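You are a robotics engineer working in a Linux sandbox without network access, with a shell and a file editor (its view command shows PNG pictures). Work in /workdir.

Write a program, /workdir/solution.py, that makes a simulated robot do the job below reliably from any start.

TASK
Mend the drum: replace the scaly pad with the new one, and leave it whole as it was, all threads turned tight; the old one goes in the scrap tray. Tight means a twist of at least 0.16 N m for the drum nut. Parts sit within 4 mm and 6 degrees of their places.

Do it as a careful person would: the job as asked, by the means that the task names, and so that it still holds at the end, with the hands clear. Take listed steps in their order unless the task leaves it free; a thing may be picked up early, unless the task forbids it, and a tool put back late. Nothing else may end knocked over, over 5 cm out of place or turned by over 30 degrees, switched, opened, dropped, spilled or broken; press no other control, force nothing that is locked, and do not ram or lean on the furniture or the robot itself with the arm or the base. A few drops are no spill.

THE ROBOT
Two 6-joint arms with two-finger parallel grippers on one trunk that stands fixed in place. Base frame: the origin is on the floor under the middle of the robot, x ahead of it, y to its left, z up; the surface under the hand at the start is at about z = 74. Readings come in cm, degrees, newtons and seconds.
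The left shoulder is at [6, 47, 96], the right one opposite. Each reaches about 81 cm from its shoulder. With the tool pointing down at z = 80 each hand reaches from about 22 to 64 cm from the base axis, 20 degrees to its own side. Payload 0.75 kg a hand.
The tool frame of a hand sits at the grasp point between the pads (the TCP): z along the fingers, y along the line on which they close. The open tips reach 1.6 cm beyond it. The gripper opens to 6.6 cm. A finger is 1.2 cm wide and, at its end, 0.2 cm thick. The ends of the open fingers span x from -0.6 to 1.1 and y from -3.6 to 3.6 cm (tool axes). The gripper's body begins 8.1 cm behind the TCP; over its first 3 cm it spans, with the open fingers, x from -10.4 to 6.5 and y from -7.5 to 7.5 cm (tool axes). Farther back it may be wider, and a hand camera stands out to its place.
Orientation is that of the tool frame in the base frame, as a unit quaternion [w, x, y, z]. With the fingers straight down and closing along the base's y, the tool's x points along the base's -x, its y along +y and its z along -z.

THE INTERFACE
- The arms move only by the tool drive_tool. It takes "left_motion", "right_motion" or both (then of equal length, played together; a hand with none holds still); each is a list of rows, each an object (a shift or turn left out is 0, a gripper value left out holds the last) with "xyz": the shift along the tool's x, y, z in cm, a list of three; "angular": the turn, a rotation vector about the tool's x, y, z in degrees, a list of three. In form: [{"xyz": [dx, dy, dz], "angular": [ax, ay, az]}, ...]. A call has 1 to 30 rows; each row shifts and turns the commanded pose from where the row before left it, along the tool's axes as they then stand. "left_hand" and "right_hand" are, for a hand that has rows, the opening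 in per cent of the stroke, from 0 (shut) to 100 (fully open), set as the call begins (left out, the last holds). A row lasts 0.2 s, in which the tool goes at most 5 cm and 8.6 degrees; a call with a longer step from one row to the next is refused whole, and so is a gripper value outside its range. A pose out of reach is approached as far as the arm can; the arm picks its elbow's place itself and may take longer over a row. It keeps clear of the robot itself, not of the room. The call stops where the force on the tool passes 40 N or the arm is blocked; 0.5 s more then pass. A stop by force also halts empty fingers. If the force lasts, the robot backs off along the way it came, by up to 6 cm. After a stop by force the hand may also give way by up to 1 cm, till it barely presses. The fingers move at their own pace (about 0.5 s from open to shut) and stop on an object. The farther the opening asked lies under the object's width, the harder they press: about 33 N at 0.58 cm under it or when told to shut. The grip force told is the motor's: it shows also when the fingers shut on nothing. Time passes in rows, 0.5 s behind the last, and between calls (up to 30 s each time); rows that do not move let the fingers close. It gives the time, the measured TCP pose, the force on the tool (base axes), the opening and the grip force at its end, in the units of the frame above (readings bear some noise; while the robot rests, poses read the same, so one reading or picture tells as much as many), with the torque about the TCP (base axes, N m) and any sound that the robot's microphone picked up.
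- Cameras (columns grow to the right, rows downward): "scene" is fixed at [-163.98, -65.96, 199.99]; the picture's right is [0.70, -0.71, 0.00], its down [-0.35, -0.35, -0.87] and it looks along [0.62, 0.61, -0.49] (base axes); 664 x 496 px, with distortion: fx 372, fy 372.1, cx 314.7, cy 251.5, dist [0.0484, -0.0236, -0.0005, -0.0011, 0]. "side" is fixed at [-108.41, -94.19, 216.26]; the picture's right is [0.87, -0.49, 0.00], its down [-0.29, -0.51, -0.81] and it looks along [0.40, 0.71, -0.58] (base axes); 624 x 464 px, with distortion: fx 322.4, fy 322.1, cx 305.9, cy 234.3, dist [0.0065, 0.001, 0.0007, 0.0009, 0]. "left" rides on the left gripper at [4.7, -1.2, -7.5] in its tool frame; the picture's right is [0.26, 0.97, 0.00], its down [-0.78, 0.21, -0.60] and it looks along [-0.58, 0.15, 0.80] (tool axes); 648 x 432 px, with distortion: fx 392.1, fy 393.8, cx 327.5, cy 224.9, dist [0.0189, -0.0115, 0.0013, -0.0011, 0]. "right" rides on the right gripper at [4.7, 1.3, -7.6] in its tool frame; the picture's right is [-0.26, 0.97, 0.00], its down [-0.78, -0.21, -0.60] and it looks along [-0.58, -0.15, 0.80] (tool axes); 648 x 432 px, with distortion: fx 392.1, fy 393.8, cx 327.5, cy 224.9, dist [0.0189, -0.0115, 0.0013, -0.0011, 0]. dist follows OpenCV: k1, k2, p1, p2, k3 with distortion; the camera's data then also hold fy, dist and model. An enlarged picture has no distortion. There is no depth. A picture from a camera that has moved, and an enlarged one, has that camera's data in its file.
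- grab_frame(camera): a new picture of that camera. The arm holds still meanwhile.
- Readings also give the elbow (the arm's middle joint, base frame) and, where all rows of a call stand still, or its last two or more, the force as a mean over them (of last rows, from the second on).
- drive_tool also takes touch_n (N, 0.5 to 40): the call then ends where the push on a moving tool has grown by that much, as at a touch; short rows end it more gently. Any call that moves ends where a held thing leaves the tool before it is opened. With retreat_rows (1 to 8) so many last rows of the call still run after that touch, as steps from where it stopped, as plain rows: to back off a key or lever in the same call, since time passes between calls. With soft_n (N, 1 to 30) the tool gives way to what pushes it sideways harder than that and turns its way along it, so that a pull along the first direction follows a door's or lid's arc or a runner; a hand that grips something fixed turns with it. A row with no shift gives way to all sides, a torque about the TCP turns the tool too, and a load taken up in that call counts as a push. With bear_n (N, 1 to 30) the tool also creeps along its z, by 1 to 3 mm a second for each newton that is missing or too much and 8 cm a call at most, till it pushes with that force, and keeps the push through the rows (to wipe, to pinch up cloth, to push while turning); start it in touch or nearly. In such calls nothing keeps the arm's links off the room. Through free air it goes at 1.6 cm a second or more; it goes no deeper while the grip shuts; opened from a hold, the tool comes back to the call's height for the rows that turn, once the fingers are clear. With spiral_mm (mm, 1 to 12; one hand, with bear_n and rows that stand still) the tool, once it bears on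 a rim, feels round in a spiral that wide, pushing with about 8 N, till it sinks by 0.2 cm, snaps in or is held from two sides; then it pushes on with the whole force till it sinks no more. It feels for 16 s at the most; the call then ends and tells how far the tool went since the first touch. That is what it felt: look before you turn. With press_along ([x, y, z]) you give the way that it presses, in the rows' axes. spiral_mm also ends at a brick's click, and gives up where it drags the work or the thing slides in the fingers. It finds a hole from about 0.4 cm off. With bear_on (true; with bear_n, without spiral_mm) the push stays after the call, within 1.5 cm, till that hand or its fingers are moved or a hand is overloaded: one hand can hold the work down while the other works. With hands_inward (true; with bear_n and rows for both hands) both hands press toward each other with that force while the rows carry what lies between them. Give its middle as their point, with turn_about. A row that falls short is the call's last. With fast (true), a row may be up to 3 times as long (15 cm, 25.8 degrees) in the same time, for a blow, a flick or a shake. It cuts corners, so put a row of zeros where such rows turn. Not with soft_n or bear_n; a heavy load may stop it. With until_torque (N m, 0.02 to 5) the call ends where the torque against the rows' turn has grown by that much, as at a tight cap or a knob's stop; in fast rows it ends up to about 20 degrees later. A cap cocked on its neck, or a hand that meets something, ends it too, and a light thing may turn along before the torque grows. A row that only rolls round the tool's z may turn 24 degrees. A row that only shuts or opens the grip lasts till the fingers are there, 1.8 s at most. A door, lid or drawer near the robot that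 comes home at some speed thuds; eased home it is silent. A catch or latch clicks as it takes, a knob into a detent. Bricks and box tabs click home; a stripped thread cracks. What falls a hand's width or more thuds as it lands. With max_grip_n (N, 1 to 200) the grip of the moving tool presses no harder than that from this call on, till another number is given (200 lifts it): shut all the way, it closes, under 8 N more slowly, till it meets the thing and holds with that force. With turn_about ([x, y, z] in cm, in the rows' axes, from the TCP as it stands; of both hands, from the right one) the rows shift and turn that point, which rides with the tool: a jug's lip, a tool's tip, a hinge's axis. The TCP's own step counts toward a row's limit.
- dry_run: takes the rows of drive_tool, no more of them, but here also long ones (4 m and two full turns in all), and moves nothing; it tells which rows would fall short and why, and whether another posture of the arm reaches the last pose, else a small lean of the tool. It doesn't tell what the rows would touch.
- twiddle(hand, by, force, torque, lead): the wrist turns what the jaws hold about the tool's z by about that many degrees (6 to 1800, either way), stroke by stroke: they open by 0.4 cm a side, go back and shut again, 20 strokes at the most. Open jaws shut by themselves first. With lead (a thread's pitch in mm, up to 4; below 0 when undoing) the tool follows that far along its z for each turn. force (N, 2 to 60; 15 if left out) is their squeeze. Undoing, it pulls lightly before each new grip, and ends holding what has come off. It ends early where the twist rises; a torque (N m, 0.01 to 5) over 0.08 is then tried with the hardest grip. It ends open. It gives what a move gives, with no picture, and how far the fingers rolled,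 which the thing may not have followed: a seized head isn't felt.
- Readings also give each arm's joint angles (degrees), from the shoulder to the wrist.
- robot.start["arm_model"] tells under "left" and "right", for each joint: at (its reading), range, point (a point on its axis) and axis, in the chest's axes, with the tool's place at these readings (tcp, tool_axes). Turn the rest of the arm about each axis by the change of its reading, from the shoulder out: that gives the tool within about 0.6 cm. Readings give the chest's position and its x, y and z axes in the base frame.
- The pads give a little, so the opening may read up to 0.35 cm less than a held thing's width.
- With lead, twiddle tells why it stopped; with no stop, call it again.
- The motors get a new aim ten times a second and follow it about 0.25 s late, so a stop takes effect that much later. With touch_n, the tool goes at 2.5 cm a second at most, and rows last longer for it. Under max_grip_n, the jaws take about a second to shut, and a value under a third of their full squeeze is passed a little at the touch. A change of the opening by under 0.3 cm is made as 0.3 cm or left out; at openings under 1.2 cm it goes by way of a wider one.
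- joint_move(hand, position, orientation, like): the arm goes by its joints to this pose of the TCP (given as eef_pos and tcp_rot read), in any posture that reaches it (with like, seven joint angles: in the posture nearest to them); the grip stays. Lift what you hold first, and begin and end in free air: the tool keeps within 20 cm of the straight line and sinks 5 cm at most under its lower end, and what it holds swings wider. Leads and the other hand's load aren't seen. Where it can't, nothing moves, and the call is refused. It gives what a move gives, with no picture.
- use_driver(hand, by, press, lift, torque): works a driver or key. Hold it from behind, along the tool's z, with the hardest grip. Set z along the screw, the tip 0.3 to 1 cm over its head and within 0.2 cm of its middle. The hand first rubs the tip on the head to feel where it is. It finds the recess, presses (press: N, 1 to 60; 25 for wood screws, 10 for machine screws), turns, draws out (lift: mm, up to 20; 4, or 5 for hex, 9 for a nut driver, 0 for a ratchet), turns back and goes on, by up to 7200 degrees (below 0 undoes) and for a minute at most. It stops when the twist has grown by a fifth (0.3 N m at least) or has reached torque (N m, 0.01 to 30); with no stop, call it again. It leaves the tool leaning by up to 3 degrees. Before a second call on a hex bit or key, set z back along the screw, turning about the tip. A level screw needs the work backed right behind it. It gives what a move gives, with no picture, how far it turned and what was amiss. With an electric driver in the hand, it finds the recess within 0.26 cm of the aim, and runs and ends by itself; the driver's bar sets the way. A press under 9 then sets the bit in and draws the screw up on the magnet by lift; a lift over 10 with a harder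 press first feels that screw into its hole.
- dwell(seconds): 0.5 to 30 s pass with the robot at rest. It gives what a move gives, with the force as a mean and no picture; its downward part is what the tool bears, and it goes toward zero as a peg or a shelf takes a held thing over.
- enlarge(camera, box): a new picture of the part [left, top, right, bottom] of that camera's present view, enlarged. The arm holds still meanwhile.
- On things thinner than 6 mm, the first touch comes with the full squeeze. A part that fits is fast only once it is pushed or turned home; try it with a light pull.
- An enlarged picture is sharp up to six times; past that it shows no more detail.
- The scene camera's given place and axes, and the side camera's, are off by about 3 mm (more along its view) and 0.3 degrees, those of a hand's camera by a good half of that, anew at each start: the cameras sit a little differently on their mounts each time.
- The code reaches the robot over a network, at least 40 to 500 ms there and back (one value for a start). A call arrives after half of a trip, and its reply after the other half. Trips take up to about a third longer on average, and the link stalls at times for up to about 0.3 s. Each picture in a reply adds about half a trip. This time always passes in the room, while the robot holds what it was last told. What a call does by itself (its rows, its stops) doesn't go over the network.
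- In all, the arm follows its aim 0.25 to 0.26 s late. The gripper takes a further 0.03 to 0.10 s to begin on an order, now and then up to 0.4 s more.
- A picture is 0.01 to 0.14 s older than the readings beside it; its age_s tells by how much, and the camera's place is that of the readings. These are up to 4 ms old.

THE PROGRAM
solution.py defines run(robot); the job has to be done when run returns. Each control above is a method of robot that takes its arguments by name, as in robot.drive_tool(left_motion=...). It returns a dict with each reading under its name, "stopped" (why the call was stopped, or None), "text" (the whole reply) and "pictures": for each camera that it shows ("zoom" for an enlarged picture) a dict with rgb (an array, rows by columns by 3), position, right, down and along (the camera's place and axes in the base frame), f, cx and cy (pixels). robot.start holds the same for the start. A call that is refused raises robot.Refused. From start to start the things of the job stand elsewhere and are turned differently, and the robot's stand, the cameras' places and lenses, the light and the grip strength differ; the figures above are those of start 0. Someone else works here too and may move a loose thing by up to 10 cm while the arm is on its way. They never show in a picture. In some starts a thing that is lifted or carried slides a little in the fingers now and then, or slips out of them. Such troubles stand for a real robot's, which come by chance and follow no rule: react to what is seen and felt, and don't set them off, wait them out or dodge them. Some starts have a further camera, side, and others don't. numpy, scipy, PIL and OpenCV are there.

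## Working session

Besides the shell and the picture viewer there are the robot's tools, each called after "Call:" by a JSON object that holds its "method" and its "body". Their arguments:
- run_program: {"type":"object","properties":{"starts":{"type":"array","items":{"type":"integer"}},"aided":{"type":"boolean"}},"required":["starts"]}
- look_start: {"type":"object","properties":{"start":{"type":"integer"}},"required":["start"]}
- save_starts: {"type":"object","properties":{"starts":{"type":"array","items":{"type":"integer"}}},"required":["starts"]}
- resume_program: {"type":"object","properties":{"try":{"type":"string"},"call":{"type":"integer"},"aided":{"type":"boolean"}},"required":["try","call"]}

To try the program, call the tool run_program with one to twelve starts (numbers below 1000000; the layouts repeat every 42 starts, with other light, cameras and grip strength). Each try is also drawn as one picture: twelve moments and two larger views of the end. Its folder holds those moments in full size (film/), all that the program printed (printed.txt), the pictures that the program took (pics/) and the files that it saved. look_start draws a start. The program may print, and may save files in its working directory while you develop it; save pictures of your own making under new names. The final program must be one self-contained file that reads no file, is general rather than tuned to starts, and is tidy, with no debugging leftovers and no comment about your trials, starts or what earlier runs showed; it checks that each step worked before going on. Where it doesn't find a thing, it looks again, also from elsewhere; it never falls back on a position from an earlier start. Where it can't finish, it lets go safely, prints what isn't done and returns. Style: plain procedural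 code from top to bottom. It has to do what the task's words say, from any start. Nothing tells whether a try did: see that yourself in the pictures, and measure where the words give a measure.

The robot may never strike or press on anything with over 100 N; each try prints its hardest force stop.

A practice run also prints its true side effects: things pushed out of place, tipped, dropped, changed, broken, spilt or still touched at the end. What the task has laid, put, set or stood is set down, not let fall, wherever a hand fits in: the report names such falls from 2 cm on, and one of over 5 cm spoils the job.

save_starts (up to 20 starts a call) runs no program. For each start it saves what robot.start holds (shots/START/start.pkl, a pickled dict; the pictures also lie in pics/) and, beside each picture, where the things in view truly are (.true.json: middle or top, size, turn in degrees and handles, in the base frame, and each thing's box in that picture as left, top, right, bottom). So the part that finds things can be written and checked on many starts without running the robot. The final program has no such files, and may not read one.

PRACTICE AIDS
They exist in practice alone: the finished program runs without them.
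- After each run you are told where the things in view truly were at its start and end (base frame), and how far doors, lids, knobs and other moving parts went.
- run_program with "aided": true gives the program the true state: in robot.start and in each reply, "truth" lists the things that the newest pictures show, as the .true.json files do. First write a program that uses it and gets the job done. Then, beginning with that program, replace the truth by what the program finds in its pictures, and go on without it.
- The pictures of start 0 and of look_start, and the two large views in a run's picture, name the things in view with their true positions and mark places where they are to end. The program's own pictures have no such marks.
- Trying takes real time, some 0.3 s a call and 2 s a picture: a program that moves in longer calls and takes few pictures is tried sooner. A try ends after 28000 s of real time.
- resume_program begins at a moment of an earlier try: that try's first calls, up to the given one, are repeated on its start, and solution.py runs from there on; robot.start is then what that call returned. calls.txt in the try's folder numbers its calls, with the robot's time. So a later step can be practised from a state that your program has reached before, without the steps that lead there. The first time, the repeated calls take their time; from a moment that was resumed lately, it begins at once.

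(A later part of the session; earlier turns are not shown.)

Call:
{"method": "resume_program", "body": {"try": "023_start29", "call": 36}}

```text
start 29: the program ran to its end; ended at 156 s after 78 calls; force stops 0; side effects: none; picture: runs/025_start29/film.png
truly, at the start (base frame, cm): new pad middle [45.7, 36.6, 81.2], turned 144.0 degrees; end wheel middle [41.5, 4.0, 90.0], turned -90.0 degrees; thrust collar middle [41.5, 4.0, 91.9], turned -90.0 degrees; drum nut middle [41.5, 4.0, 93.1], turned -90.0 degrees; axle bush middle [41.5, 4.0, 95.0], turned -90.0 degrees; scaly pad middle [41.5, 4.0, 83.4], turned -90.0 degrees; scrap top [41.0, -22.5, 75.6], turned -90.0 degrees; drum cage middle [41.5, 4.0, 85.5], turned -90.0 degrees; drum kit board middle [37.0, 4.0, 75.5], turned -90.0 degrees; scrap tray middle [41.0, -22.5, 76.9], turned -90.0 degrees
truly, at the end (base frame, cm): new pad middle [45.7, 36.6, 81.2], turned 144.0 degrees; end wheel middle [41.5, 4.0, 90.0], turned -90.0 degrees; thrust collar middle [41.5, 4.0, 91.9], turned -90.0 degrees; drum nut middle [41.5, 4.0, 93.1], turned -90.0 degrees; axle bush middle [41.5, 4.0, 95.0], turned -90.0 degrees; scaly pad middle [41.5, 4.0, 83.4], turned -90.0 degrees; scrap top [41.0, -22.5, 75.6], turned -90.0 degrees; drum cage middle [41.5, 4.0, 85.5], turned -90.0 degrees; drum kit board middle [37.0, 4.0, 75.5], turned -90.0 degrees; scrap tray middle [41.0, -22.5, 76.9], turned -90.0 degrees; drum leaflet middle [72.4, -19.7, 87.3], turned -99.0 degrees
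1+1
  j1 [-0.09 -0.02  0.01 -0.01 -0.01  0.66  0.55  0.01  0.47  0.47  0.05  0.64]
  j2 [ 0.32  0.75 -0.17 -0.03  0.   -0.47 -0.51  0.23 -0.02 -0.23  0.   -0.2 ]
  j4 [-0.17 -0.77  0.34  0.14 -0.19  0.56  0.45 -0.75  0.69  0.01 -0.35  0.55]
  j3 [ 0.02 -0.02  0.33 -0.   -0.04 -0.06  0.03 -0.04 -0.06 -0.06 -0.02 -0.01]
  ld [-0.52  0.85 -0.09 -1.23 -0.28 -0.84 -1.1   1.41 -0.69 -1.14  0.04 -0.86]
1
  j1 [-0.44 -0.09  0.07  0.2   0.14  0.54  0.04  0.02  0.42  0.75  0.06  0.08]
  j2 [ 1.5  -1.31 -0.12  0.31  0.12  0.06  0.23  0.11  0.02 -0.33 -0.01  0.33]
  j4 [-0.99  1.37 -0.4  -0.08 -0.32  0.41 -0.39 -0.32  0.24  0.55 -0.3  -0.37]
  j3 [ 0.07 -0.11  0.06  0.15 -0.02 -0.08 -0.02 -0.   -0.07  0.11 -0.02  0.  ]
  ld [ 0.78 -1.11  0.07 -0.43  1.07 -0.47 -0.06  0.82 -0.   -0.7  -0.27  1.2 ]
4
  j1 [-0.07 -0.01 -0.    0.01  0.3  -0.    0.48  0.06  0.23  0.92  0.03  0.27]
  j2 [ 0.61  0.02 -0.22  0.22 -0.45  0.04 -0.03  0.23 -0.03 -0.9   0.1   0.48]
  j4 [-0.31 -0.05  0.58 -0.59  0.45 -0.47  0.28  0.02 -0.09  0.61 -0.34 -0.01]
  j3 [ 0.11  0.06 -0.   -0.05 -0.05  0.07  0.13 -0.27 -0.08  0.14 -0.    0.09]
  ld [ 0.85  0.94 -0.44  0.28  0.42  0.61  0.06 -0.01  0.45  0.22  0.98 -0.55]
8
  j1 [-0.42 -0.06 -0.04 -0.    0.04  0.5   0.15  0.61  0.25  0.59  0.22  0.16]
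  j2 [ 1.21  0.97 -1.16  0.56  0.01  0.03  0.16 -0.18 -0.11 -0.41  0.    0.04]
  j4 [-0.8  -0.76  1.2  -0.76  0.06  0.31 -0.25  0.21  0.19  0.19 -0.4  -0.14]
  j3 [ 0.03 -0.01  0.3  -0.   -0.03 -0.08 -0.01  0.01  0.   -0.    0.02 -0.03]
  ld [ 0.43 -0.15  0.32  0.79  0.47 -0.68 -0.3  -0.7  -0.96 -0.85  0.16  0.89]
1small
  j1 [-0.18 -0.04 -0.   -0.02 -0.01 -0.01 -0.03 -0.02  0.01  0.2   0.1   0.01]
  j2 [ 0.19  0.08  0.08  0.03 -0.02  0.4   0.03  0.01 -0.   -0.5  -0.2   0.39]
  j4 [-0.13 -0.08 -0.11 -0.15  0.25 -0.39  0.4  -0.2  -0.01  0.51 -0.01 -0.49]
  j3 [ 0.03 -0.01  0.   -0.02 -0.02 -0.01 -0.08  0.    0.    0.    0.02 -0.02]
  ld [ 0.9   0.63  0.38 -0.34  0.13  0.75 -1.47  0.89  0.09 -0.9   0.    1.04]
6big
  j1 [-0.28  0.01  0.72  0.52  0.72  0.82]
  j2 [ 0.08  0.35 -0.02 -0.03 -0.07 -0.2 ]
  j4 [ 0.34 -0.43  0.26 -0.08 -0.07  0.36]
  j3 [-0.2   0.    0.12 -0.02  0.01 -0.04]
  ld [-1.07  0.08 -0.72 -0.85 -0.36 -1.26]
calls 78 clock 155.7 cpu 0
```

```bash
cd /workdir; ls; ls runs | tail -30; cat mk.sh; cat src/a_head.py src/b_arm.py
```

```text
an1.py
an10.py
an2.py
an3.py
an4.py
an5.py
an6.py
an7.py
an8.py
an9.py
base.py
bund.py
common1.py
ctl1.py
dev.py
dev_tail.py
exp.py
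exp1.py
jt.py
kin.py
lib.py
mk.sh
mont.py
pics
runs
shots
show.py
sol.py
solution.py
src
start0
t1.py
t2.py
t3.py
t4.py
t5.py
tmp
top.py
vis0.py
004_start3
005_start5
006_start1
007_start1
008_start1
009_start5
010_start2
010_start3
010_start4
010_start5
011_start1
012_start1
013_start1
014_start1
015_start1
016_start1
017_start1
018_start1
019_start1
020_start1
021_start1
022_start1
023_start0
023_start26
023_start29
023_start3
023_start31
023_start4
024_start29
025_start29
#!/bin/bash
cd /workdir; cat src/[a-y]_*.py > sol.py; cat sol.py ${1:-exp.py} dev_tail.py > solution.py; python3 -m pyflakes sol.py 2>/dev/null; python3 -c "import ast;ast.parse(open('solution.py').read())"
"""Mend the drum: take off bush, nut, collar and wheel, change the pad, and build it up again.

Lengths are in cm, angles in degrees. The arms read their joints some degrees wrong, so each
arm is first calibrated on the drum's wheel, and every part is measured by a hand camera right
before it is gripped or put in place.
"""
from types import SimpleNamespace

import cv2
import numpy as np
from scipy.ndimage import gaussian_filter1d
from scipy.optimize import least_squares
from scipy.spatial.transform import Rotation

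UP = np.array([0., 0., 1.])
UPRIGHT = np.eye(3)
TABLE = 74.0
BOARD = TABLE + 1.2
PIN_TOP = TABLE + 21.6
CARRY = TABLE + 28
STROKE = 6.6
PITCH = 10
PINCH = np.array([.25, 0, 1.2])
TOUCH = 2.2
THREAD = .125

# Parts as stacks of cylinders (radius, from, to), measured from their foot. "rings" are further
# edges (x, y, radius, height), "face" is the round face to search for (radius, height), "tint"
# is ln(red/green), ln(blue/green), and "seat" is the foot's height on the drum.
HOLES = [(2.6 * np.cos(a), 2.6 * np.sin(a), .79, 1.2) for a in np.radians(np.arange(0, 360, 60))]
WHEEL = SimpleNamespace(name='end wheel', solids=[(6.8, .8, 1.2), (1.2, 1.2, 2.8)], rings=HOLES + [(0, 0, 1.2, 2.8)],
                        face=(6.8, 1.2), tint=(-.14, .08), seat=TABLE + 14.6, width=2.25, pinch=2.1, mouth=.8, catch=.3)
COLLAR = SimpleNamespace(name='thrust collar', solids=[(1.1, 0, 1.)], rings=[(0, 0, 1.1, 1.), (0, 0, .55, 1.)],
                         face=(1.1, 1.), tint=(.85, -.36), seat=TABLE + 17.4, width=2.05, pinch=.75, mouth=0, catch=.25)
NUT = SimpleNamespace(name='drum nut', solids=[(1.47, .3, 1.4)], rings=[(0, 0, 1.47, 1.4), (0, 0, .42, 1.4)],
                      face=(1.47, 1.4), tint=(.25, -.87), seat=TABLE + 18.4, width=2.78, pinch=.85, mouth=0, catch=.17)
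BUSH = SimpleNamespace(name='axle bush', solids=[(.85, 0, 1.75), (.7, 1.75, 1.9)], rings=[],
                       face=(.8, 1.8), tint=(.03, -.08), seat=TABLE + 20.05, width=1.6, pinch=1., mouth=0, catch=.14)
PAD = SimpleNamespace(name='new pad', solids=[(6.2, .2, 11.8)], rings=[(0, 0, 6.2, 11.8), (0, 0, 4.27, 11.8)],
                      face=(6.2, 11.8), tint=(-.42, .18), seat=TABLE + 3.4)
OLD_PAD = SimpleNamespace(**dict(vars(PAD), name='scaly pad', tint=(.2, -.35)))
CAGE = SimpleNamespace(solids=[(6.8, -.4, 0), (.3, 16.6, 18.1)], rings=[(0, 0, 4.1, 9.5)])
TRAY_TINT = (.97, -.13)
TABLE_TINT = (-.07, -.02)

# How far a part may be from where it is expected: three shifts and three turns, as fit() takes them.
UNKNOWN = (3, 3, 2, 5, 5, 10)
ON_TABLE = (1, 1, .3, 1, 1, 10)
ON_DRUM = (1, 1, .5, 2, 2, 10)
IN_HAND = (.3, .08, .3, .7, 1.2, 10)
ON_AXLE = (.04, .04, .3, .3, .3, 10)

# Shares of a fitted outline that must lie on edges.
FAIR, GOOD = .55, .8

# The camera's place and the edges of the open fingers (outer edge, tip, inner edge) on the right hand.
MOUNT = np.array([4.7, 1.25, -7.55])
FINGERS = np.array([[[1.081, -4.433, 0], [.885, -3.267, 1.551], [-.138, -3.267, 1.551], [-1.381, -3.741, -1]],
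                    [[1.137, 4.249, 0], [.919, 3.289, 1.552], [-.127, 3.278, 1.551], [-1.478, 3.692, -1]]])

# How far each joint trails its command, held back by friction.
SLACK = np.array([.3, .7, .5, .15, .05, .3])
JOINTS = [0, 1, 3, 4, 5, 6]

link = SimpleNamespace(robot=None, now=None, heard='')


class Trouble(Exception):
    """A step did not work."""


class Lost(Trouble):
    """The hand no longer holds its part."""


# ---------------------------------------------------------------- kinematics

def turn(vector):
    return cv2.Rodrigues(np.radians(np.asarray(vector, float)))[0]


def turn_vector(matrix):
    return Rotation.from_matrix(matrix).as_rotvec(degrees=True)


def heading(angle):
    return np.array([np.cos(np.radians(angle)), np.sin(np.radians(angle)), 0])


def at_height(point, z):
    return np.array([point[0], point[1], z], float)


def new_arm(name, start):
    model = start['arm_model'][name]
    chest = np.array(start['chest position'], float)
    axes = np.array(model['axis'], float)[JOINTS]
    points = np.array(model['point'], float)[JOINTS] + chest
    arm = SimpleNamespace(
        name=name, side=1 if name == 'left' else -1, at=np.array(model['at'], float)[JOINTS],
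        limits=np.array(model['range'], float)[JOINTS], axes=axes / np.linalg.norm(axes, axis=1)[:, None],
        points=points, shoulder=points[1], tcp=np.array(model['tcp']) + chest,
        frame=Rotation.from_matrix(np.array(model['tool_axes']).T).as_matrix(),
        offset=np.zeros(6), lag=np.zeros(6), sightings=[], drum=None, drum_axes=UPRIGHT, holds=None)
    return arm


def forward(arm, q):
    """Tool position, tool axes and Jacobian (per degree) at the joint angles q."""
    rot, shift, axes, points = np.eye(3), np.zeros(3), [], []
    for axis, point, angle in zip(arm.axes, arm.points, q - arm.at):
        axes.append(rot @ axis)
        points.append(rot @ point + shift)
        step = turn(axis * angle)
        shift = shift + rot @ (point - step @ point)
        rot = rot @ step
    p = rot @ arm.tcp + shift
    return p, rot @ arm.frame, np.vstack([np.radians(np.cross(axes, p - np.array(points)).T), np.array(axes).T])


def read_pose(arm):
    w, x, y, z = link.now[arm.name + '_tcp_rot']
    return np.array(link.now[arm.name + '_eef_pos'], float), Rotation.from_quat([x, y, z, w]).as_matrix()


def joints(arm):
    """The joint readings, refined by the more finely given tool position."""
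    q = np.array(link.now[arm.name + '_joint angles'], float)[JOINTS]
    p, rot = read_pose(arm)
    p0, rot0, jacobian = forward(arm, q)
    weight = np.array([100, 100, 100, 24, 24, 24.])
    miss = np.r_[p - p0, turn_vector(rot @ rot0.T)]
    return q + np.linalg.lstsq(np.vstack([jacobian * weight[:, None], 28 * np.eye(6)]),
                               np.r_[miss * weight, np.zeros(6)], rcond=None)[0]


def pose(arm):
    """Where the tool truly is, as far as the calibration tells."""
    return forward(arm, joints(arm) + arm.offset)[:2]


def inverse(arm, p, rot, q):
    """Joint readings, near q, at which the tool truly has the given pose."""
    for _ in range(60):
        p0, rot0, jacobian = forward(arm, q + arm.offset)
        miss = np.r_[p - p0, turn_vector(rot @ rot0.T)]
        if np.abs(miss).max() < 1e-3:
            break
        step = np.linalg.solve(jacobian.T @ jacobian + 1e-5 * np.eye(6), jacobian.T @ miss)
        q = np.clip(q + step * min(1, 15 / np.abs(step).max()), arm.limits[:, 0] + 3, arm.limits[:, 1] - 3)
    return q


def bearing(arm, point):
    return np.degrees(np.arctan2(point[1] - arm.shoulder[1], point[0] - arm.shoulder[0]))


def pointing(yaw, pitch):
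    """Tool axes for fingers that point down, raised by pitch toward the direction yaw."""
    return turn([0, 0, yaw]) @ turn([0, -pitch, 0]) @ np.diag([-1., 1., -1.])


def stretch(arm, p, rot):
    """Distance from the shoulder to the wrist."""
    return np.linalg.norm(p - 20 * rot[:, 2] - arm.shoulder)


# ---------------------------------------------------------------- motion

def drive(arm, rows, opening=None, **options):
    """Play the rows. False if the arm was stopped or fell short."""
    if opening is not None:
        options[arm.name + '_hand'] = float(np.clip(100 * opening / STROKE, 0, 100))
    for first in range(0, len(rows), 30):
        link.now = link.robot.drive_tool(**{arm.name + '_motion': rows[first:first + 30]}, **options)
        text = link.now['text']
        link.heard += ''.join(line for line in text.splitlines() if line.startswith('heard'))
        if link.now['stopped']:
            arm.lag = np.zeros(6)
            if 'left the tool' in link.now['stopped']:
                raise Lost('a part slipped out of the fingers')
            return False
        if 'out of reach' in text:
            return False
    return True


def rows_between(arm, q0, q1, step):
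    """Rows that lead on a straight line from the pose at q0 to the pose at q1."""
    (p0, rot, _), (p1, rot1, _) = forward(arm, q0), forward(arm, q1)
    twist = turn_vector(rot.T @ rot1)
    count = int(max(1, np.ceil(np.linalg.norm(p1 - p0) / step), np.ceil(np.linalg.norm(twist) / min(8.4, 5 * step))))
    rows = []
    for _ in range(count):
        rows.append({'xyz': (rot.T @ (p1 - p0) / count).tolist(), 'angular': (twist / count).tolist()})
        rot = rot @ turn(twist / count)
    return rows


def travel(arm, p, rot, step=3., **options):
    """One straight move, with the joints' lag allowed for; it ends within some millimetres."""
    q = joints(arm)
    p0, rot0 = pose(arm)
    twist = turn_vector(rot @ rot0.T)
    count = int(max(1, np.ceil(np.linalg.norm(p - p0) / step), np.ceil(np.linalg.norm(twist) / 7)))
    rows = []
    for share in np.arange(1, count + 1) / count:
        after = inverse(arm, p0 + share * (p - p0), turn(share * twist) @ rot0, q)
        lag = np.clip(arm.lag + 6 * (after - q), -SLACK, SLACK)
        rows += rows_between(arm, q + arm.lag, after + lag, 1.6 * step)
        q, arm.lag = after, lag
    return drive(arm, rows, **options)


def nudge(arm, change, first=np.zeros(6), **options):
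    """Change the joints' commands a little, the part "first" ahead of the rest, and keep track of their lag."""
    q = joints(arm)
    rows = rows_between(arm, q, q + first, 1.6) if np.abs(first).max() > .25 else []
    rows += rows_between(arm, q + first * bool(rows), q + change, .6)
    done = drive(arm, rows + [{}], **options)
    moved = joints(arm) - q
    if done:
        arm.lag = np.where(np.abs(moved) > .15, SLACK * np.sign(moved), np.clip(arm.lag + change - moved, -SLACK, SLACK))
    return done, moved


def settle(arm, p, rot, across=.05, along=.12, tries=14, **options):
    """Bring the tool to a nearby pose, moving as few joints as will do. False if it didn't get there."""
    weight = np.array([50, 50, 20, 1.7, 1.7, 1.7])
    for attempt in range(tries + 1):
        p0, rot0, jacobian = forward(arm, joints(arm) + arm.offset)
        miss = np.r_[p - p0, turn_vector(rot @ rot0.T)]
        if np.hypot(*miss[:2]) < across and abs(miss[2]) < along and np.linalg.norm(miss[3:]) < 1.3:
            return True
        if attempt == tries:
            break
        best = np.inf
        for choice in np.ndindex(2, 2, 2, 2):
            used = np.flatnonzero(choice[:3] + (1, 1) + choice[3:])
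            system = np.vstack([jacobian[:, used] * weight[:, None], .3 * np.eye(len(used))])
            wish = np.r_[miss * weight, np.zeros(len(used))]
            x = np.linalg.lstsq(system, wish, rcond=None)[0]
            cost = ((system @ x - wish) ** 2).sum() + .7 * len(used)
            if cost < best:
                best, need = cost, np.zeros(6)
                need[used] = x
        take_up = np.where(need != 0, .9 * SLACK * np.sign(need) - arm.lag, -.3 * arm.lag)
        done, moved = nudge(arm, .9 * need + take_up, take_up, **options)
        if not done:
            break
        stuck = (np.abs(need) > .1) & (np.abs(moved) < .1)
        arm.lag -= stuck * np.sign(need) * SLACK * .25
    return False


def grip(arm, opening):
    drive(arm, [{}] * 3, opening)
    return link.now[arm.name + '_opening']


def load(arm):
    """The torque (N m) with which the shoulder's lifting joint is pushed up."""
    column = forward(arm, joints(arm))[2][:, 1]
    wrench = np.r_[np.degrees(link.now[arm.name + '_ft_force']) / 100, link.now[arm.name + '_wrist_torque']]
    return column @ wrench * np.sign(column[2])


def heave(arm, angle):
    """Raise (or lower) the arm by its lifting joint alone, which keeps the tool from straying sideways."""
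    change = np.zeros(6)
    change[1] = angle * np.sign(forward(arm, joints(arm))[2][2, 1])
    return nudge(arm, change)[0]


def dive(arm, depth, limit=TOUCH):
    """Sink in small steps. True if the tool got that deep, False if it met something before."""
    bottom = pose(arm)[0][2] - depth
    for _ in range(30):
        if not heave(arm, -.3) or load(arm) > limit:
            break
        if pose(arm)[0][2] < bottom:
            return True
    return False


def ease(arm, rise=0.):
    """Take the pressure off whatever the tool bears on, and rise by so much."""
    top = pose(arm)[0][2] + rise
    for _ in range(20):
        if load(arm) < .3 * TOUCH and (not rise or pose(arm)[0][2] > top):
            break
        heave(arm, .5)


def reach(arm, p, rot, step=3., **options):
    """Travel to a pose; it is trouble if the arm doesn't get there."""
    for _ in range(2):
        travel(arm, p, rot, step, **options)
        there, axes = pose(arm)
        if np.linalg.norm(there - p) < 1.6 and np.linalg.norm(turn_vector(axes @ rot.T)) < 7:
            return
        if link.now['stopped']:
            break
    raise Trouble('the %s arm could not get to %s' % (arm.name, np.round(p)))


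def go_over(arm, p, rot, **options):
    """Go to a pose by way of a height that clears the drum."""
    here, axes = pose(arm)
    far = np.linalg.norm((p - here)[:2]) > 12
    height = max(CARRY if far else min(here[2], p[2]), p[2] if p[2] < CARRY else CARRY)
    if here[2] < height - 1.5:
        reach(arm, at_height(here, height), axes)
    if p[2] < height - 1.5:
        reach(arm, at_height(p, height), rot)
    reach(arm, p, rot, **options)


def rest(arm):
    yaw = -20 * arm.side
    go_over(arm, at_height(arm.shoulder + 32 * heading(yaw), TABLE + 36), pointing(yaw, 0), opening=STROKE)
```

```bash
cd /workdir; cat src/c_eye.py src/d_calib.py
```

```text
# ---------------------------------------------------------------- pictures

def camera_axes(picture):
    return Rotation.from_matrix(np.stack([picture['right'], picture['down'], picture['along']], 1)).as_matrix()


def project(view, points):
    local = (points - view.eye) @ view.axes
    depth = np.maximum(local[..., 2], .5)
    x, y = local[..., 0] / depth, local[..., 1] / depth
    k1, k2, p1, p2, k3 = view.dist
    r2 = np.minimum(x * x + y * y, 1.5)
    gain = 1 + r2 * (k1 + r2 * (k2 + r2 * k3))
    x, y = x * gain + 2 * p1 * x * y + p2 * (r2 + 2 * x * x), y * gain + p1 * (r2 + 2 * y * y) + 2 * p2 * x * y
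    return np.stack([x, y], -1) * view.focal + view.centre


def new_view(picture, eye, axes):
    image = 16 * np.sqrt(picture['rgb'].astype(np.float32))
    slope = np.linalg.norm(cv2.Sobel(cv2.GaussianBlur(image, (0, 0), 1.), cv2.CV_32F, 1, 0) / 8, axis=2)
    covered = np.ones(image.shape[:2], np.uint8)
    covered[3:-3, 3:-3] = 0
    return SimpleNamespace(image=image, grain=max(.5, float(np.median(slope))), covered=covered, eye=eye, axes=axes,
                           focal=np.array([picture['f'], picture.get('fy', picture['f'])]),
                           centre=np.array([picture['cx'], picture['cy']]), dist=picture.get('dist', np.zeros(5)))


def cover(view, points, margin):
    """Mark the part of the picture that lies behind a convex body."""
    hull = cv2.convexHull(np.clip(project(view, points), -5000, 5000).astype(np.int32))
    cv2.fillConvexPoly(view.covered, hull, 1)
    cv2.polylines(view.covered, [hull], True, 1, 2 * margin)


def finger_edges(arm):
    closed = (STROKE - link.now[arm.name + '_opening']) / 2
    return (FINGERS + np.array([[[0, closed, 0]], [[0, -closed, 0]]])) * [1, -arm.side, 1]


def view_of(arm, picture):
    p, rot = pose(arm)
    view = new_view(picture, p + rot @ arm.eye, rot @ arm.eye_axes)
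    view.q, view.tcp, view.rot = joints(arm), p, rot
    for finger in finger_edges(arm):
        ends = [finger[1] + 3.5 * (finger[0] - finger[1]), finger[2] + 2.6 * (finger[3] - finger[2])]
        cover(view, p + np.vstack([finger, ends]) @ rot.T, 4)
    return view


def look(arm):
    return view_of(arm, link.robot.grab_frame(camera=arm.name)['pictures'][arm.name])


def sample(image, pixels, mode=cv2.INTER_LINEAR):
    pixels = pixels.astype(np.float32)
    return cv2.remap(image, pixels[..., 0], pixels[..., 1], mode, borderMode=cv2.BORDER_REPLICATE)


def find_edges(view, points, tangents, window):
    """Look for an edge across each model point. Gives how far off it is (pixels), how clear it is,
    and how that distance changes as the point moves."""
    pixels = project(view, points)
    along = project(view, points + .01 * tangents) - pixels
    along /= np.linalg.norm(along, axis=1)[:, None] + 1e-12
    normal = along[:, ::-1] * [1, -1]
    rate = np.stack([((project(view, points + .01 * e) - pixels) * normal).sum(1) * 100 for e in np.eye(3)], 1)
    steps = np.arange(-window - 2, window + 2.01, .5)
    lines = pixels[:, None] + steps[None, :, None] * normal[:, None]
    profile = sum(sample(view.image, lines + shift * along[:, None]) for shift in (-1.5, 0, 1.5)) / 3
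    slope = 2 * np.linalg.norm(gaussian_filter1d(profile, 1.6, axis=1, order=1), axis=2)
    peak = np.zeros(slope.shape, bool)
    peak[:, 3:-3] = (slope[:, 3:-3] >= slope[:, 2:-4]) & (slope[:, 3:-3] > slope[:, 4:-2])
    peak &= sample(view.covered, lines, cv2.INTER_NEAREST) == 0
    score = peak * np.minimum(slope, 12 * view.grain + .2 * slope) * np.exp(-.5 * (steps / (.7 * window)) ** 2)
    row, best = np.arange(len(points)), np.clip(score.argmax(1), 1, len(steps) - 2)
    before, top, after = slope[row, best - 1], slope[row, best], slope[row, best + 1]
    distance = steps[best] + .25 * np.clip((before - after) / np.minimum(before - 2 * top + after, -1e-6), -1, 1)
    return distance, peak[row, best] * top / view.grain, rate


def robust_step(rates, distances, weights, scale, stiffness, pull):
    """Least-squares step in which outliers count for little; stiffness draws it toward pull."""
    x = np.zeros(rates.shape[1])
    for spread in (2 * scale, 1.5 * scale, scale, scale, scale, scale):
        w = weights / (1 + ((rates @ x - distances) / spread) ** 2) / max(scale, 1) ** 2
        x = np.linalg.solve(rates.T @ (w[:, None] * rates) + stiffness, rates.T @ (w * distances) + stiffness @ pull)
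    return x


def calibrate_camera(arm, picture):
    """Find the camera's place on the hand from the edges of the open fingers. False if they aren't found."""
    arm.eye_axes = read_pose(arm)[1].T @ camera_axes(picture)
    mount = MOUNT * [1, -arm.side, 1]
    view = new_view(picture, mount, arm.eye_axes)
    points, tangents = [], []
    for finger in finger_edges(arm):
        for a, b, count, end in zip(finger[:-1], finger[1:], (12, 6, 12), (.12, .2, .12)):
            points += [a + t * (b - a) for t in np.linspace(end, 1 - end, count)]
            tangents += [b - a] * count
    best = -1
    for seed in np.vstack([np.zeros(3), .35 * np.eye(3), -.35 * np.eye(3)]):
        view.eye = mount + seed
        for window in (20, 16, 10, 5, 3):
            distance, clear, rate = find_edges(view, np.array(points), np.array(tangents), window)
            view.eye = view.eye + robust_step(-rate, distance, 1. * (clear > 3), window / 5, 2 * np.eye(3), mount - view.eye)
        support = np.mean((np.abs(distance) < 1) & (clear > 3))
        if support > best:
            best, arm.eye = support, view.eye
        if best > .9:
            break
    return best > .65


# ---------------------------------------------------------------- finding round parts

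def circle(x, y, radius, z, count):
    angles = np.linspace(0, 2 * np.pi, count, endpoint=False)
    outward = np.stack([np.cos(angles), np.sin(angles), np.zeros(count)], 1)
    return radius * outward + [x, y, z], outward


def hidden(points, eye, solids):
    """Which of the points lie behind or inside one of the cylinders."""
    ray = eye - points
    a, b = (ray[:, :2] ** 2).sum(1), (points[:, :2] * ray[:, :2]).sum(1)
    result = np.zeros(len(points), bool)
    for radius, low, high in solids:
        square = b * b - a * ((points[:, :2] ** 2).sum(1) - (radius - .03) ** 2)
        root = np.sqrt(np.maximum(square, 0))
        t0, t1 = (low + .02 - points[:, 2]) / ray[:, 2], (high - .02 - points[:, 2]) / ray[:, 2]
        enter = np.maximum(np.maximum((-b - root) / a, np.minimum(t0, t1)), 0)
        leave = np.minimum(np.minimum((-b + root) / a, np.maximum(t0, t1)), 1)
        result |= (square > 0) & (enter < leave)
    return result


def outline(shape, eye):
    """Points and tangents along the edges of a shape that can be seen from eye."""
    per_cm = 70 / np.linalg.norm(eye - [0, 0, shape.solids[0][2]])
    points, tangents = [], []
    rims = [(ring, 0) for ring in shape.rings]
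    for radius, low, high in shape.solids:
        if (0, 0, radius, high) not in shape.rings:
            rims.append(((0, 0, radius, high), -1 if eye[2] > high else 1))
        rims.append(((0, 0, radius, low), 1 if eye[2] > low else -1))
        count = int((high - low) * per_cm * np.hypot(*eye[:2]) / np.linalg.norm(eye - [0, 0, high]))
        if count > 1 and np.hypot(*eye[:2]) > 1.3 * radius:
            for side in (-1, 1):
                angle = np.degrees(np.arctan2(eye[1], eye[0]) + side * np.arccos(radius / np.hypot(*eye[:2])))
                points.append(radius * heading(angle) + np.linspace(low, high, count + 2)[1:-1, None] * UP)
                tangents.append(np.tile(UP, (count, 1)))
    for ring, half in rims:
        rim, outward = circle(*ring, int(np.clip(2 * np.pi * ring[2] * per_cm, 12, 130)))
        keep = half * ((eye - rim) * outward).sum(1) >= 0
        points.append(rim[keep])
        tangents.append(np.cross(UP, outward[keep]))
    points, tangents = np.vstack(points), np.vstack(tangents)
    keep = ~hidden(points, eye, shape.solids)
    return points[keep], tangents[keep]


def measure(view, shape, p, rot, window):
    points, tangents = outline(shape, np.linalg.solve(rot, view.eye - p))
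    points, tangents = points @ rot.T, tangents @ rot.T
    keep = sample(view.covered, project(view, p + points)[None], cv2.INTER_NEAREST)[0] == 0
    if not keep.any():
        return np.zeros(0), np.zeros(0), np.zeros((0, 6)), len(keep)
    distance, clear, rate = find_edges(view, p + points[keep], tangents[keep], window)
    return distance, clear, np.hstack([rate, np.radians(np.cross(points[keep], rate))]), len(keep)


def fit(views, shape, p, rot=UPRIGHT, play=ON_TABLE, windows=(8, 5, 3, 2)):
    """Draw a shape onto the edges in the views. play tells how far it may be off along, and turned
    about, the camera's level direction of sight, its side and the vertical. The result holds the
    shape's foot and axes, the share of its outline that is in view, and the share of that on edges."""
    side = np.cross(UP, views[0].rot[:, 1])
    frame = np.kron(np.eye(2), turn([0, 0, np.degrees(np.arctan2(side[1], side[0]))]))
    stiffness = frame @ np.diag(.6 / np.array(play) ** 2) @ frame.T
    total = np.zeros(6)
    for window in tuple(windows) + (None,):
        distance, clear, rate, count = zip(*[measure(view, shape, p, rot, window or 4) for view in views])
        distance, clear, rate = np.concatenate(distance), np.concatenate(clear), np.vstack(rate)
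        if window:
            x = robust_step(rate, distance, np.clip((clear - 2) / 3, 0, 1), window / 4, stiffness, -total)
            p, rot, total = p + x[:3], turn(x[3:]) @ rot, total + x
    on_edge = (np.abs(distance) < 1) & (clear > 3)
    return SimpleNamespace(p=p, rot=rot, seen=len(distance) / sum(count), support=on_edge.sum() / max(len(distance), 20))


def turn_to_holes(view, shape, p, rot):
    """Turn the wheel's model about its axis till its holes match those in the picture."""
    holes = SimpleNamespace(solids=shape.solids, rings=shape.rings[:6])
    scores = []
    for angle in range(0, 60, 4):
        distance, clear = measure(view, holes, p, rot @ turn([0, 0, angle]), 3)[:2]
        scores.append((np.clip(clear - 2, 0, 6) * np.exp(-distance ** 2 / 8)).sum())
    return rot @ turn([0, 0, 4 * np.argmax(scores)])


def plan(view, centre, half, cell):
    """The picture as a map of the level plane through centre: places, colours and what isn't covered."""
    steps = np.arange(-half, half + cell / 2, cell)
    places = centre + np.stack(np.meshgrid(steps, steps, [0], indexing='xy'), -1)[:, :, 0]
    pixels = project(view, places)
    blur = .4 * cell * view.focal[0] / np.linalg.norm(centre - view.eye)
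    return (places, sample(cv2.GaussianBlur(view.image, (0, 0), max(blur, .5)), pixels),
            sample(view.covered, pixels, cv2.INTER_NEAREST) == 0)


def tint(colours):
    return 2 * np.log((colours[..., [0, 2]] + 4) / (colours[..., 1:2] + 4))


def spot(view, part, foot, radius):
    """The likeliest places of a part's foot within radius of foot, by its round face and its colour."""
    size, height = part.face
    cell = size / 10
    places, colours, free = plan(view, foot + height * UP, radius + 1.4 * size, cell)
    gx, gy = cv2.Sobel(colours, cv2.CV_32F, 1, 0) / 8, cv2.Sobel(colours, cv2.CV_32F, 0, 1) / 8
    inner = cv2.erode(free.astype(np.float32), np.ones((3, 3)))
    weight = inner / ((gx * gx + gy * gy).sum(2) + (4 * view.grain) ** 2)
    x, y = np.meshgrid(np.arange(-13., 14), np.arange(-13., 14))
    ring = np.exp(-.5 * (np.hypot(x, y) - 10) ** 2) / (x * x + y * y + 1e-9)

    def gather(image, kernel):
        return cv2.filter2D(image.astype(np.float32), -1, kernel, borderType=cv2.BORDER_CONSTANT)

    whole = ring * (x * x + y * y)
    edge = gather((gx * gx - gy * gy).sum(2) * weight, ring * (x * x - y * y))
    edge += gather(2 * (gx * gy).sum(2) * weight, ring * 2 * x * y)
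    edge /= .7 * gather(inner, whole) + .3 * whole.sum()
    disc = 1. * (np.hypot(x, y) < 8.5)
    alike = np.exp(-.5 * ((tint(colours) - part.tint) ** 2).sum(2) / .22 ** 2)
    score = edge * gather(alike * free, disc) / (.7 * gather(free, disc) + .3 * disc.sum())
    score *= np.linalg.norm(places[..., :2] - foot[:2], axis=2) <= radius
    peaks = (score == cv2.dilate(score, np.ones((7, 7)))) & (score > max(.03, .5 * score.max()))
    return (places[peaks] - height * UP)[np.argsort(-score[peaks])[:3]]


def locate(view, part, foot, radius, play=ON_TABLE, shape=None):
    """Find an upright part whose foot is within radius of the given place, or give None."""
    shape = shape or part
    pixels = part.face[0] * view.focal[0] / np.linalg.norm(foot + part.face[1] * UP - view.eye)
    windows = [w for w in (20, 14, 9, 6, 4) if w < max(pixels / 6, 5)]
    best = None
    for rise in (0, -.6, .6):
        for place in spot(view, part, foot + rise * max(play[2], .6) * UP, radius):
            if part is WHEEL:
                found = fit([view], SimpleNamespace(solids=shape.solids, rings=[]), place, UPRIGHT, play, windows)
                found = fit([view], shape, found.p, turn_to_holes(view, shape, found.p, found.rot), play, (6, 4, 3, 2))
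            else:
                found = fit([view], shape, place, UPRIGHT, play, windows + [3, 2])
            if found.seen > .3 and found.support > (best.support if best else FAIR):
                best = found
        if best and best.support > GOOD:
            break
    return best


def refit(view, shape, p, rot, play, shifts):
    """Fit a shape where it is expected, and if that is poor, also from each of the shifted places."""
    best = fit([view], shape, p, rot, play, (6, 4, 3, 2))
    if best.support < GOOD:
        for shift in shifts:
            found = fit([view], shape, p + shift, rot, play, (5, 3, 2))
            if found.seen > .3 and found.support > best.support + .02:
                best = found
    return best if best.support > FAIR else None


def stack(parts):
    """The wheel with the given parts on top of it and the axle, as one shape."""
    solids, rings = list(WHEEL.solids), list(WHEEL.rings)
    for part in parts:
        rise = part.seat - WHEEL.seat
        solids += [(radius, low + rise, high + rise) for radius, low, high in part.solids]
        rings += [(x, y, radius, z + rise) for x, y, radius, z in part.rings[:1]]
    if BUSH not in parts:
        solids.append((.3, PIN_TOP - 1.6 - WHEEL.seat, PIN_TOP - .1 - WHEEL.seat))
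    return SimpleNamespace(solids=solids, rings=rings)


# ---------------------------------------------------------------- calibration

def note_sighting(arm, view, wheel):
    arm.sightings.append((view.q, view.rot.T @ (wheel.p - view.tcp), view.rot.T @ wheel.rot[:, 2]))


def sighted(arm, sighting, offset):
    """The wheel's foot and axis by one sighting, if the joints read wrong by offset."""
    q, foot, axis = sighting
    p, rot, _ = forward(arm, q + offset)
    return p + rot @ foot, rot @ axis


def fit_offsets(arms):
    """Find the errors of the joint readings that make all sightings show one upright wheel."""
    def misses(x):
        result = [x[2:] / 1.8]
        for arm, offset in zip(arms, x[2:].reshape(-1, 6)):
            for sighting in arm.sightings:
                foot, axis = sighted(arm, sighting, offset)
                result += [(foot - [x[0], x[1], WHEEL.seat]) / .1, axis[:2] / .006]
        return np.concatenate(result)

    first = sighted(arms[0], arms[0].sightings[0], arms[0].offset)[0]
    x = least_squares(misses, np.r_[first[:2], np.zeros(6 * len(arms))], loss='soft_l1', f_scale=2).x
    for arm, offset in zip(arms, x[2:].reshape(-1, 6)):
        arm.offset = offset
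        arm.drum = sighted(arm, arm.sightings[-1], offset)[0]
    return misses(x)


def view_from(arm, target, pitch, distance, swing=0):
    """Look at target from that distance, with the fingers raised by at least pitch."""
    ray = arm.eye_axes @ [0, -.2, .98]
    for pitch in range(pitch, 65, 3):
        rot = pointing(bearing(arm, target) + swing, pitch)
        p = target - rot @ (distance * ray + arm.eye)
        if stretch(arm, p, rot) < 57.5:
            break
    go_over(arm, p, rot, opening=STROKE)
    return look(arm)


def find_drum(arms, arm):
    """Search the table for the drum's wheel, and calibrate the arm on a first view of it."""
    gazes = [other.drum for other in arms if other.drum is not None]
    gazes += [np.array([x, y, WHEEL.seat]) for x, y in ((41, 0), (41, -15), (41, 15), (30, 0), (54, 0))]
    for gaze in gazes:
        view = view_from(arm, gaze, 0, 36)
        wheel = locate(view, WHEEL, gaze, 16, UNKNOWN, stack([COLLAR, NUT, BUSH]))
        if wheel and wheel.seen > .6:
            note_sighting(arm, view, wheel)
            fit_offsets([other for other in arms if other.sightings])
            return
    raise Trouble('the drum was not found')


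def calibrate(arms, arm):
    rest_of_stack = stack([COLLAR, NUT, BUSH])
    find_drum(arms, arm)
    for pitch, distance, swing in ((24, 25, 0), (5, 27, -30 * arm.side), (5, 27, 30 * arm.side), (0, 24, 0)):
        view = view_from(arm, arm.drum + 1.2 * UP, pitch, distance, swing)
        wheel = locate(view, WHEEL, arm.drum, 4, UNKNOWN, rest_of_stack)
        if wheel:
            note_sighting(arm, view, wheel)
            fit_offsets([other for other in arms if other.sightings])
    if len(arm.sightings) < 3:
        raise Trouble('the %s arm could not be calibrated' % arm.name)
```

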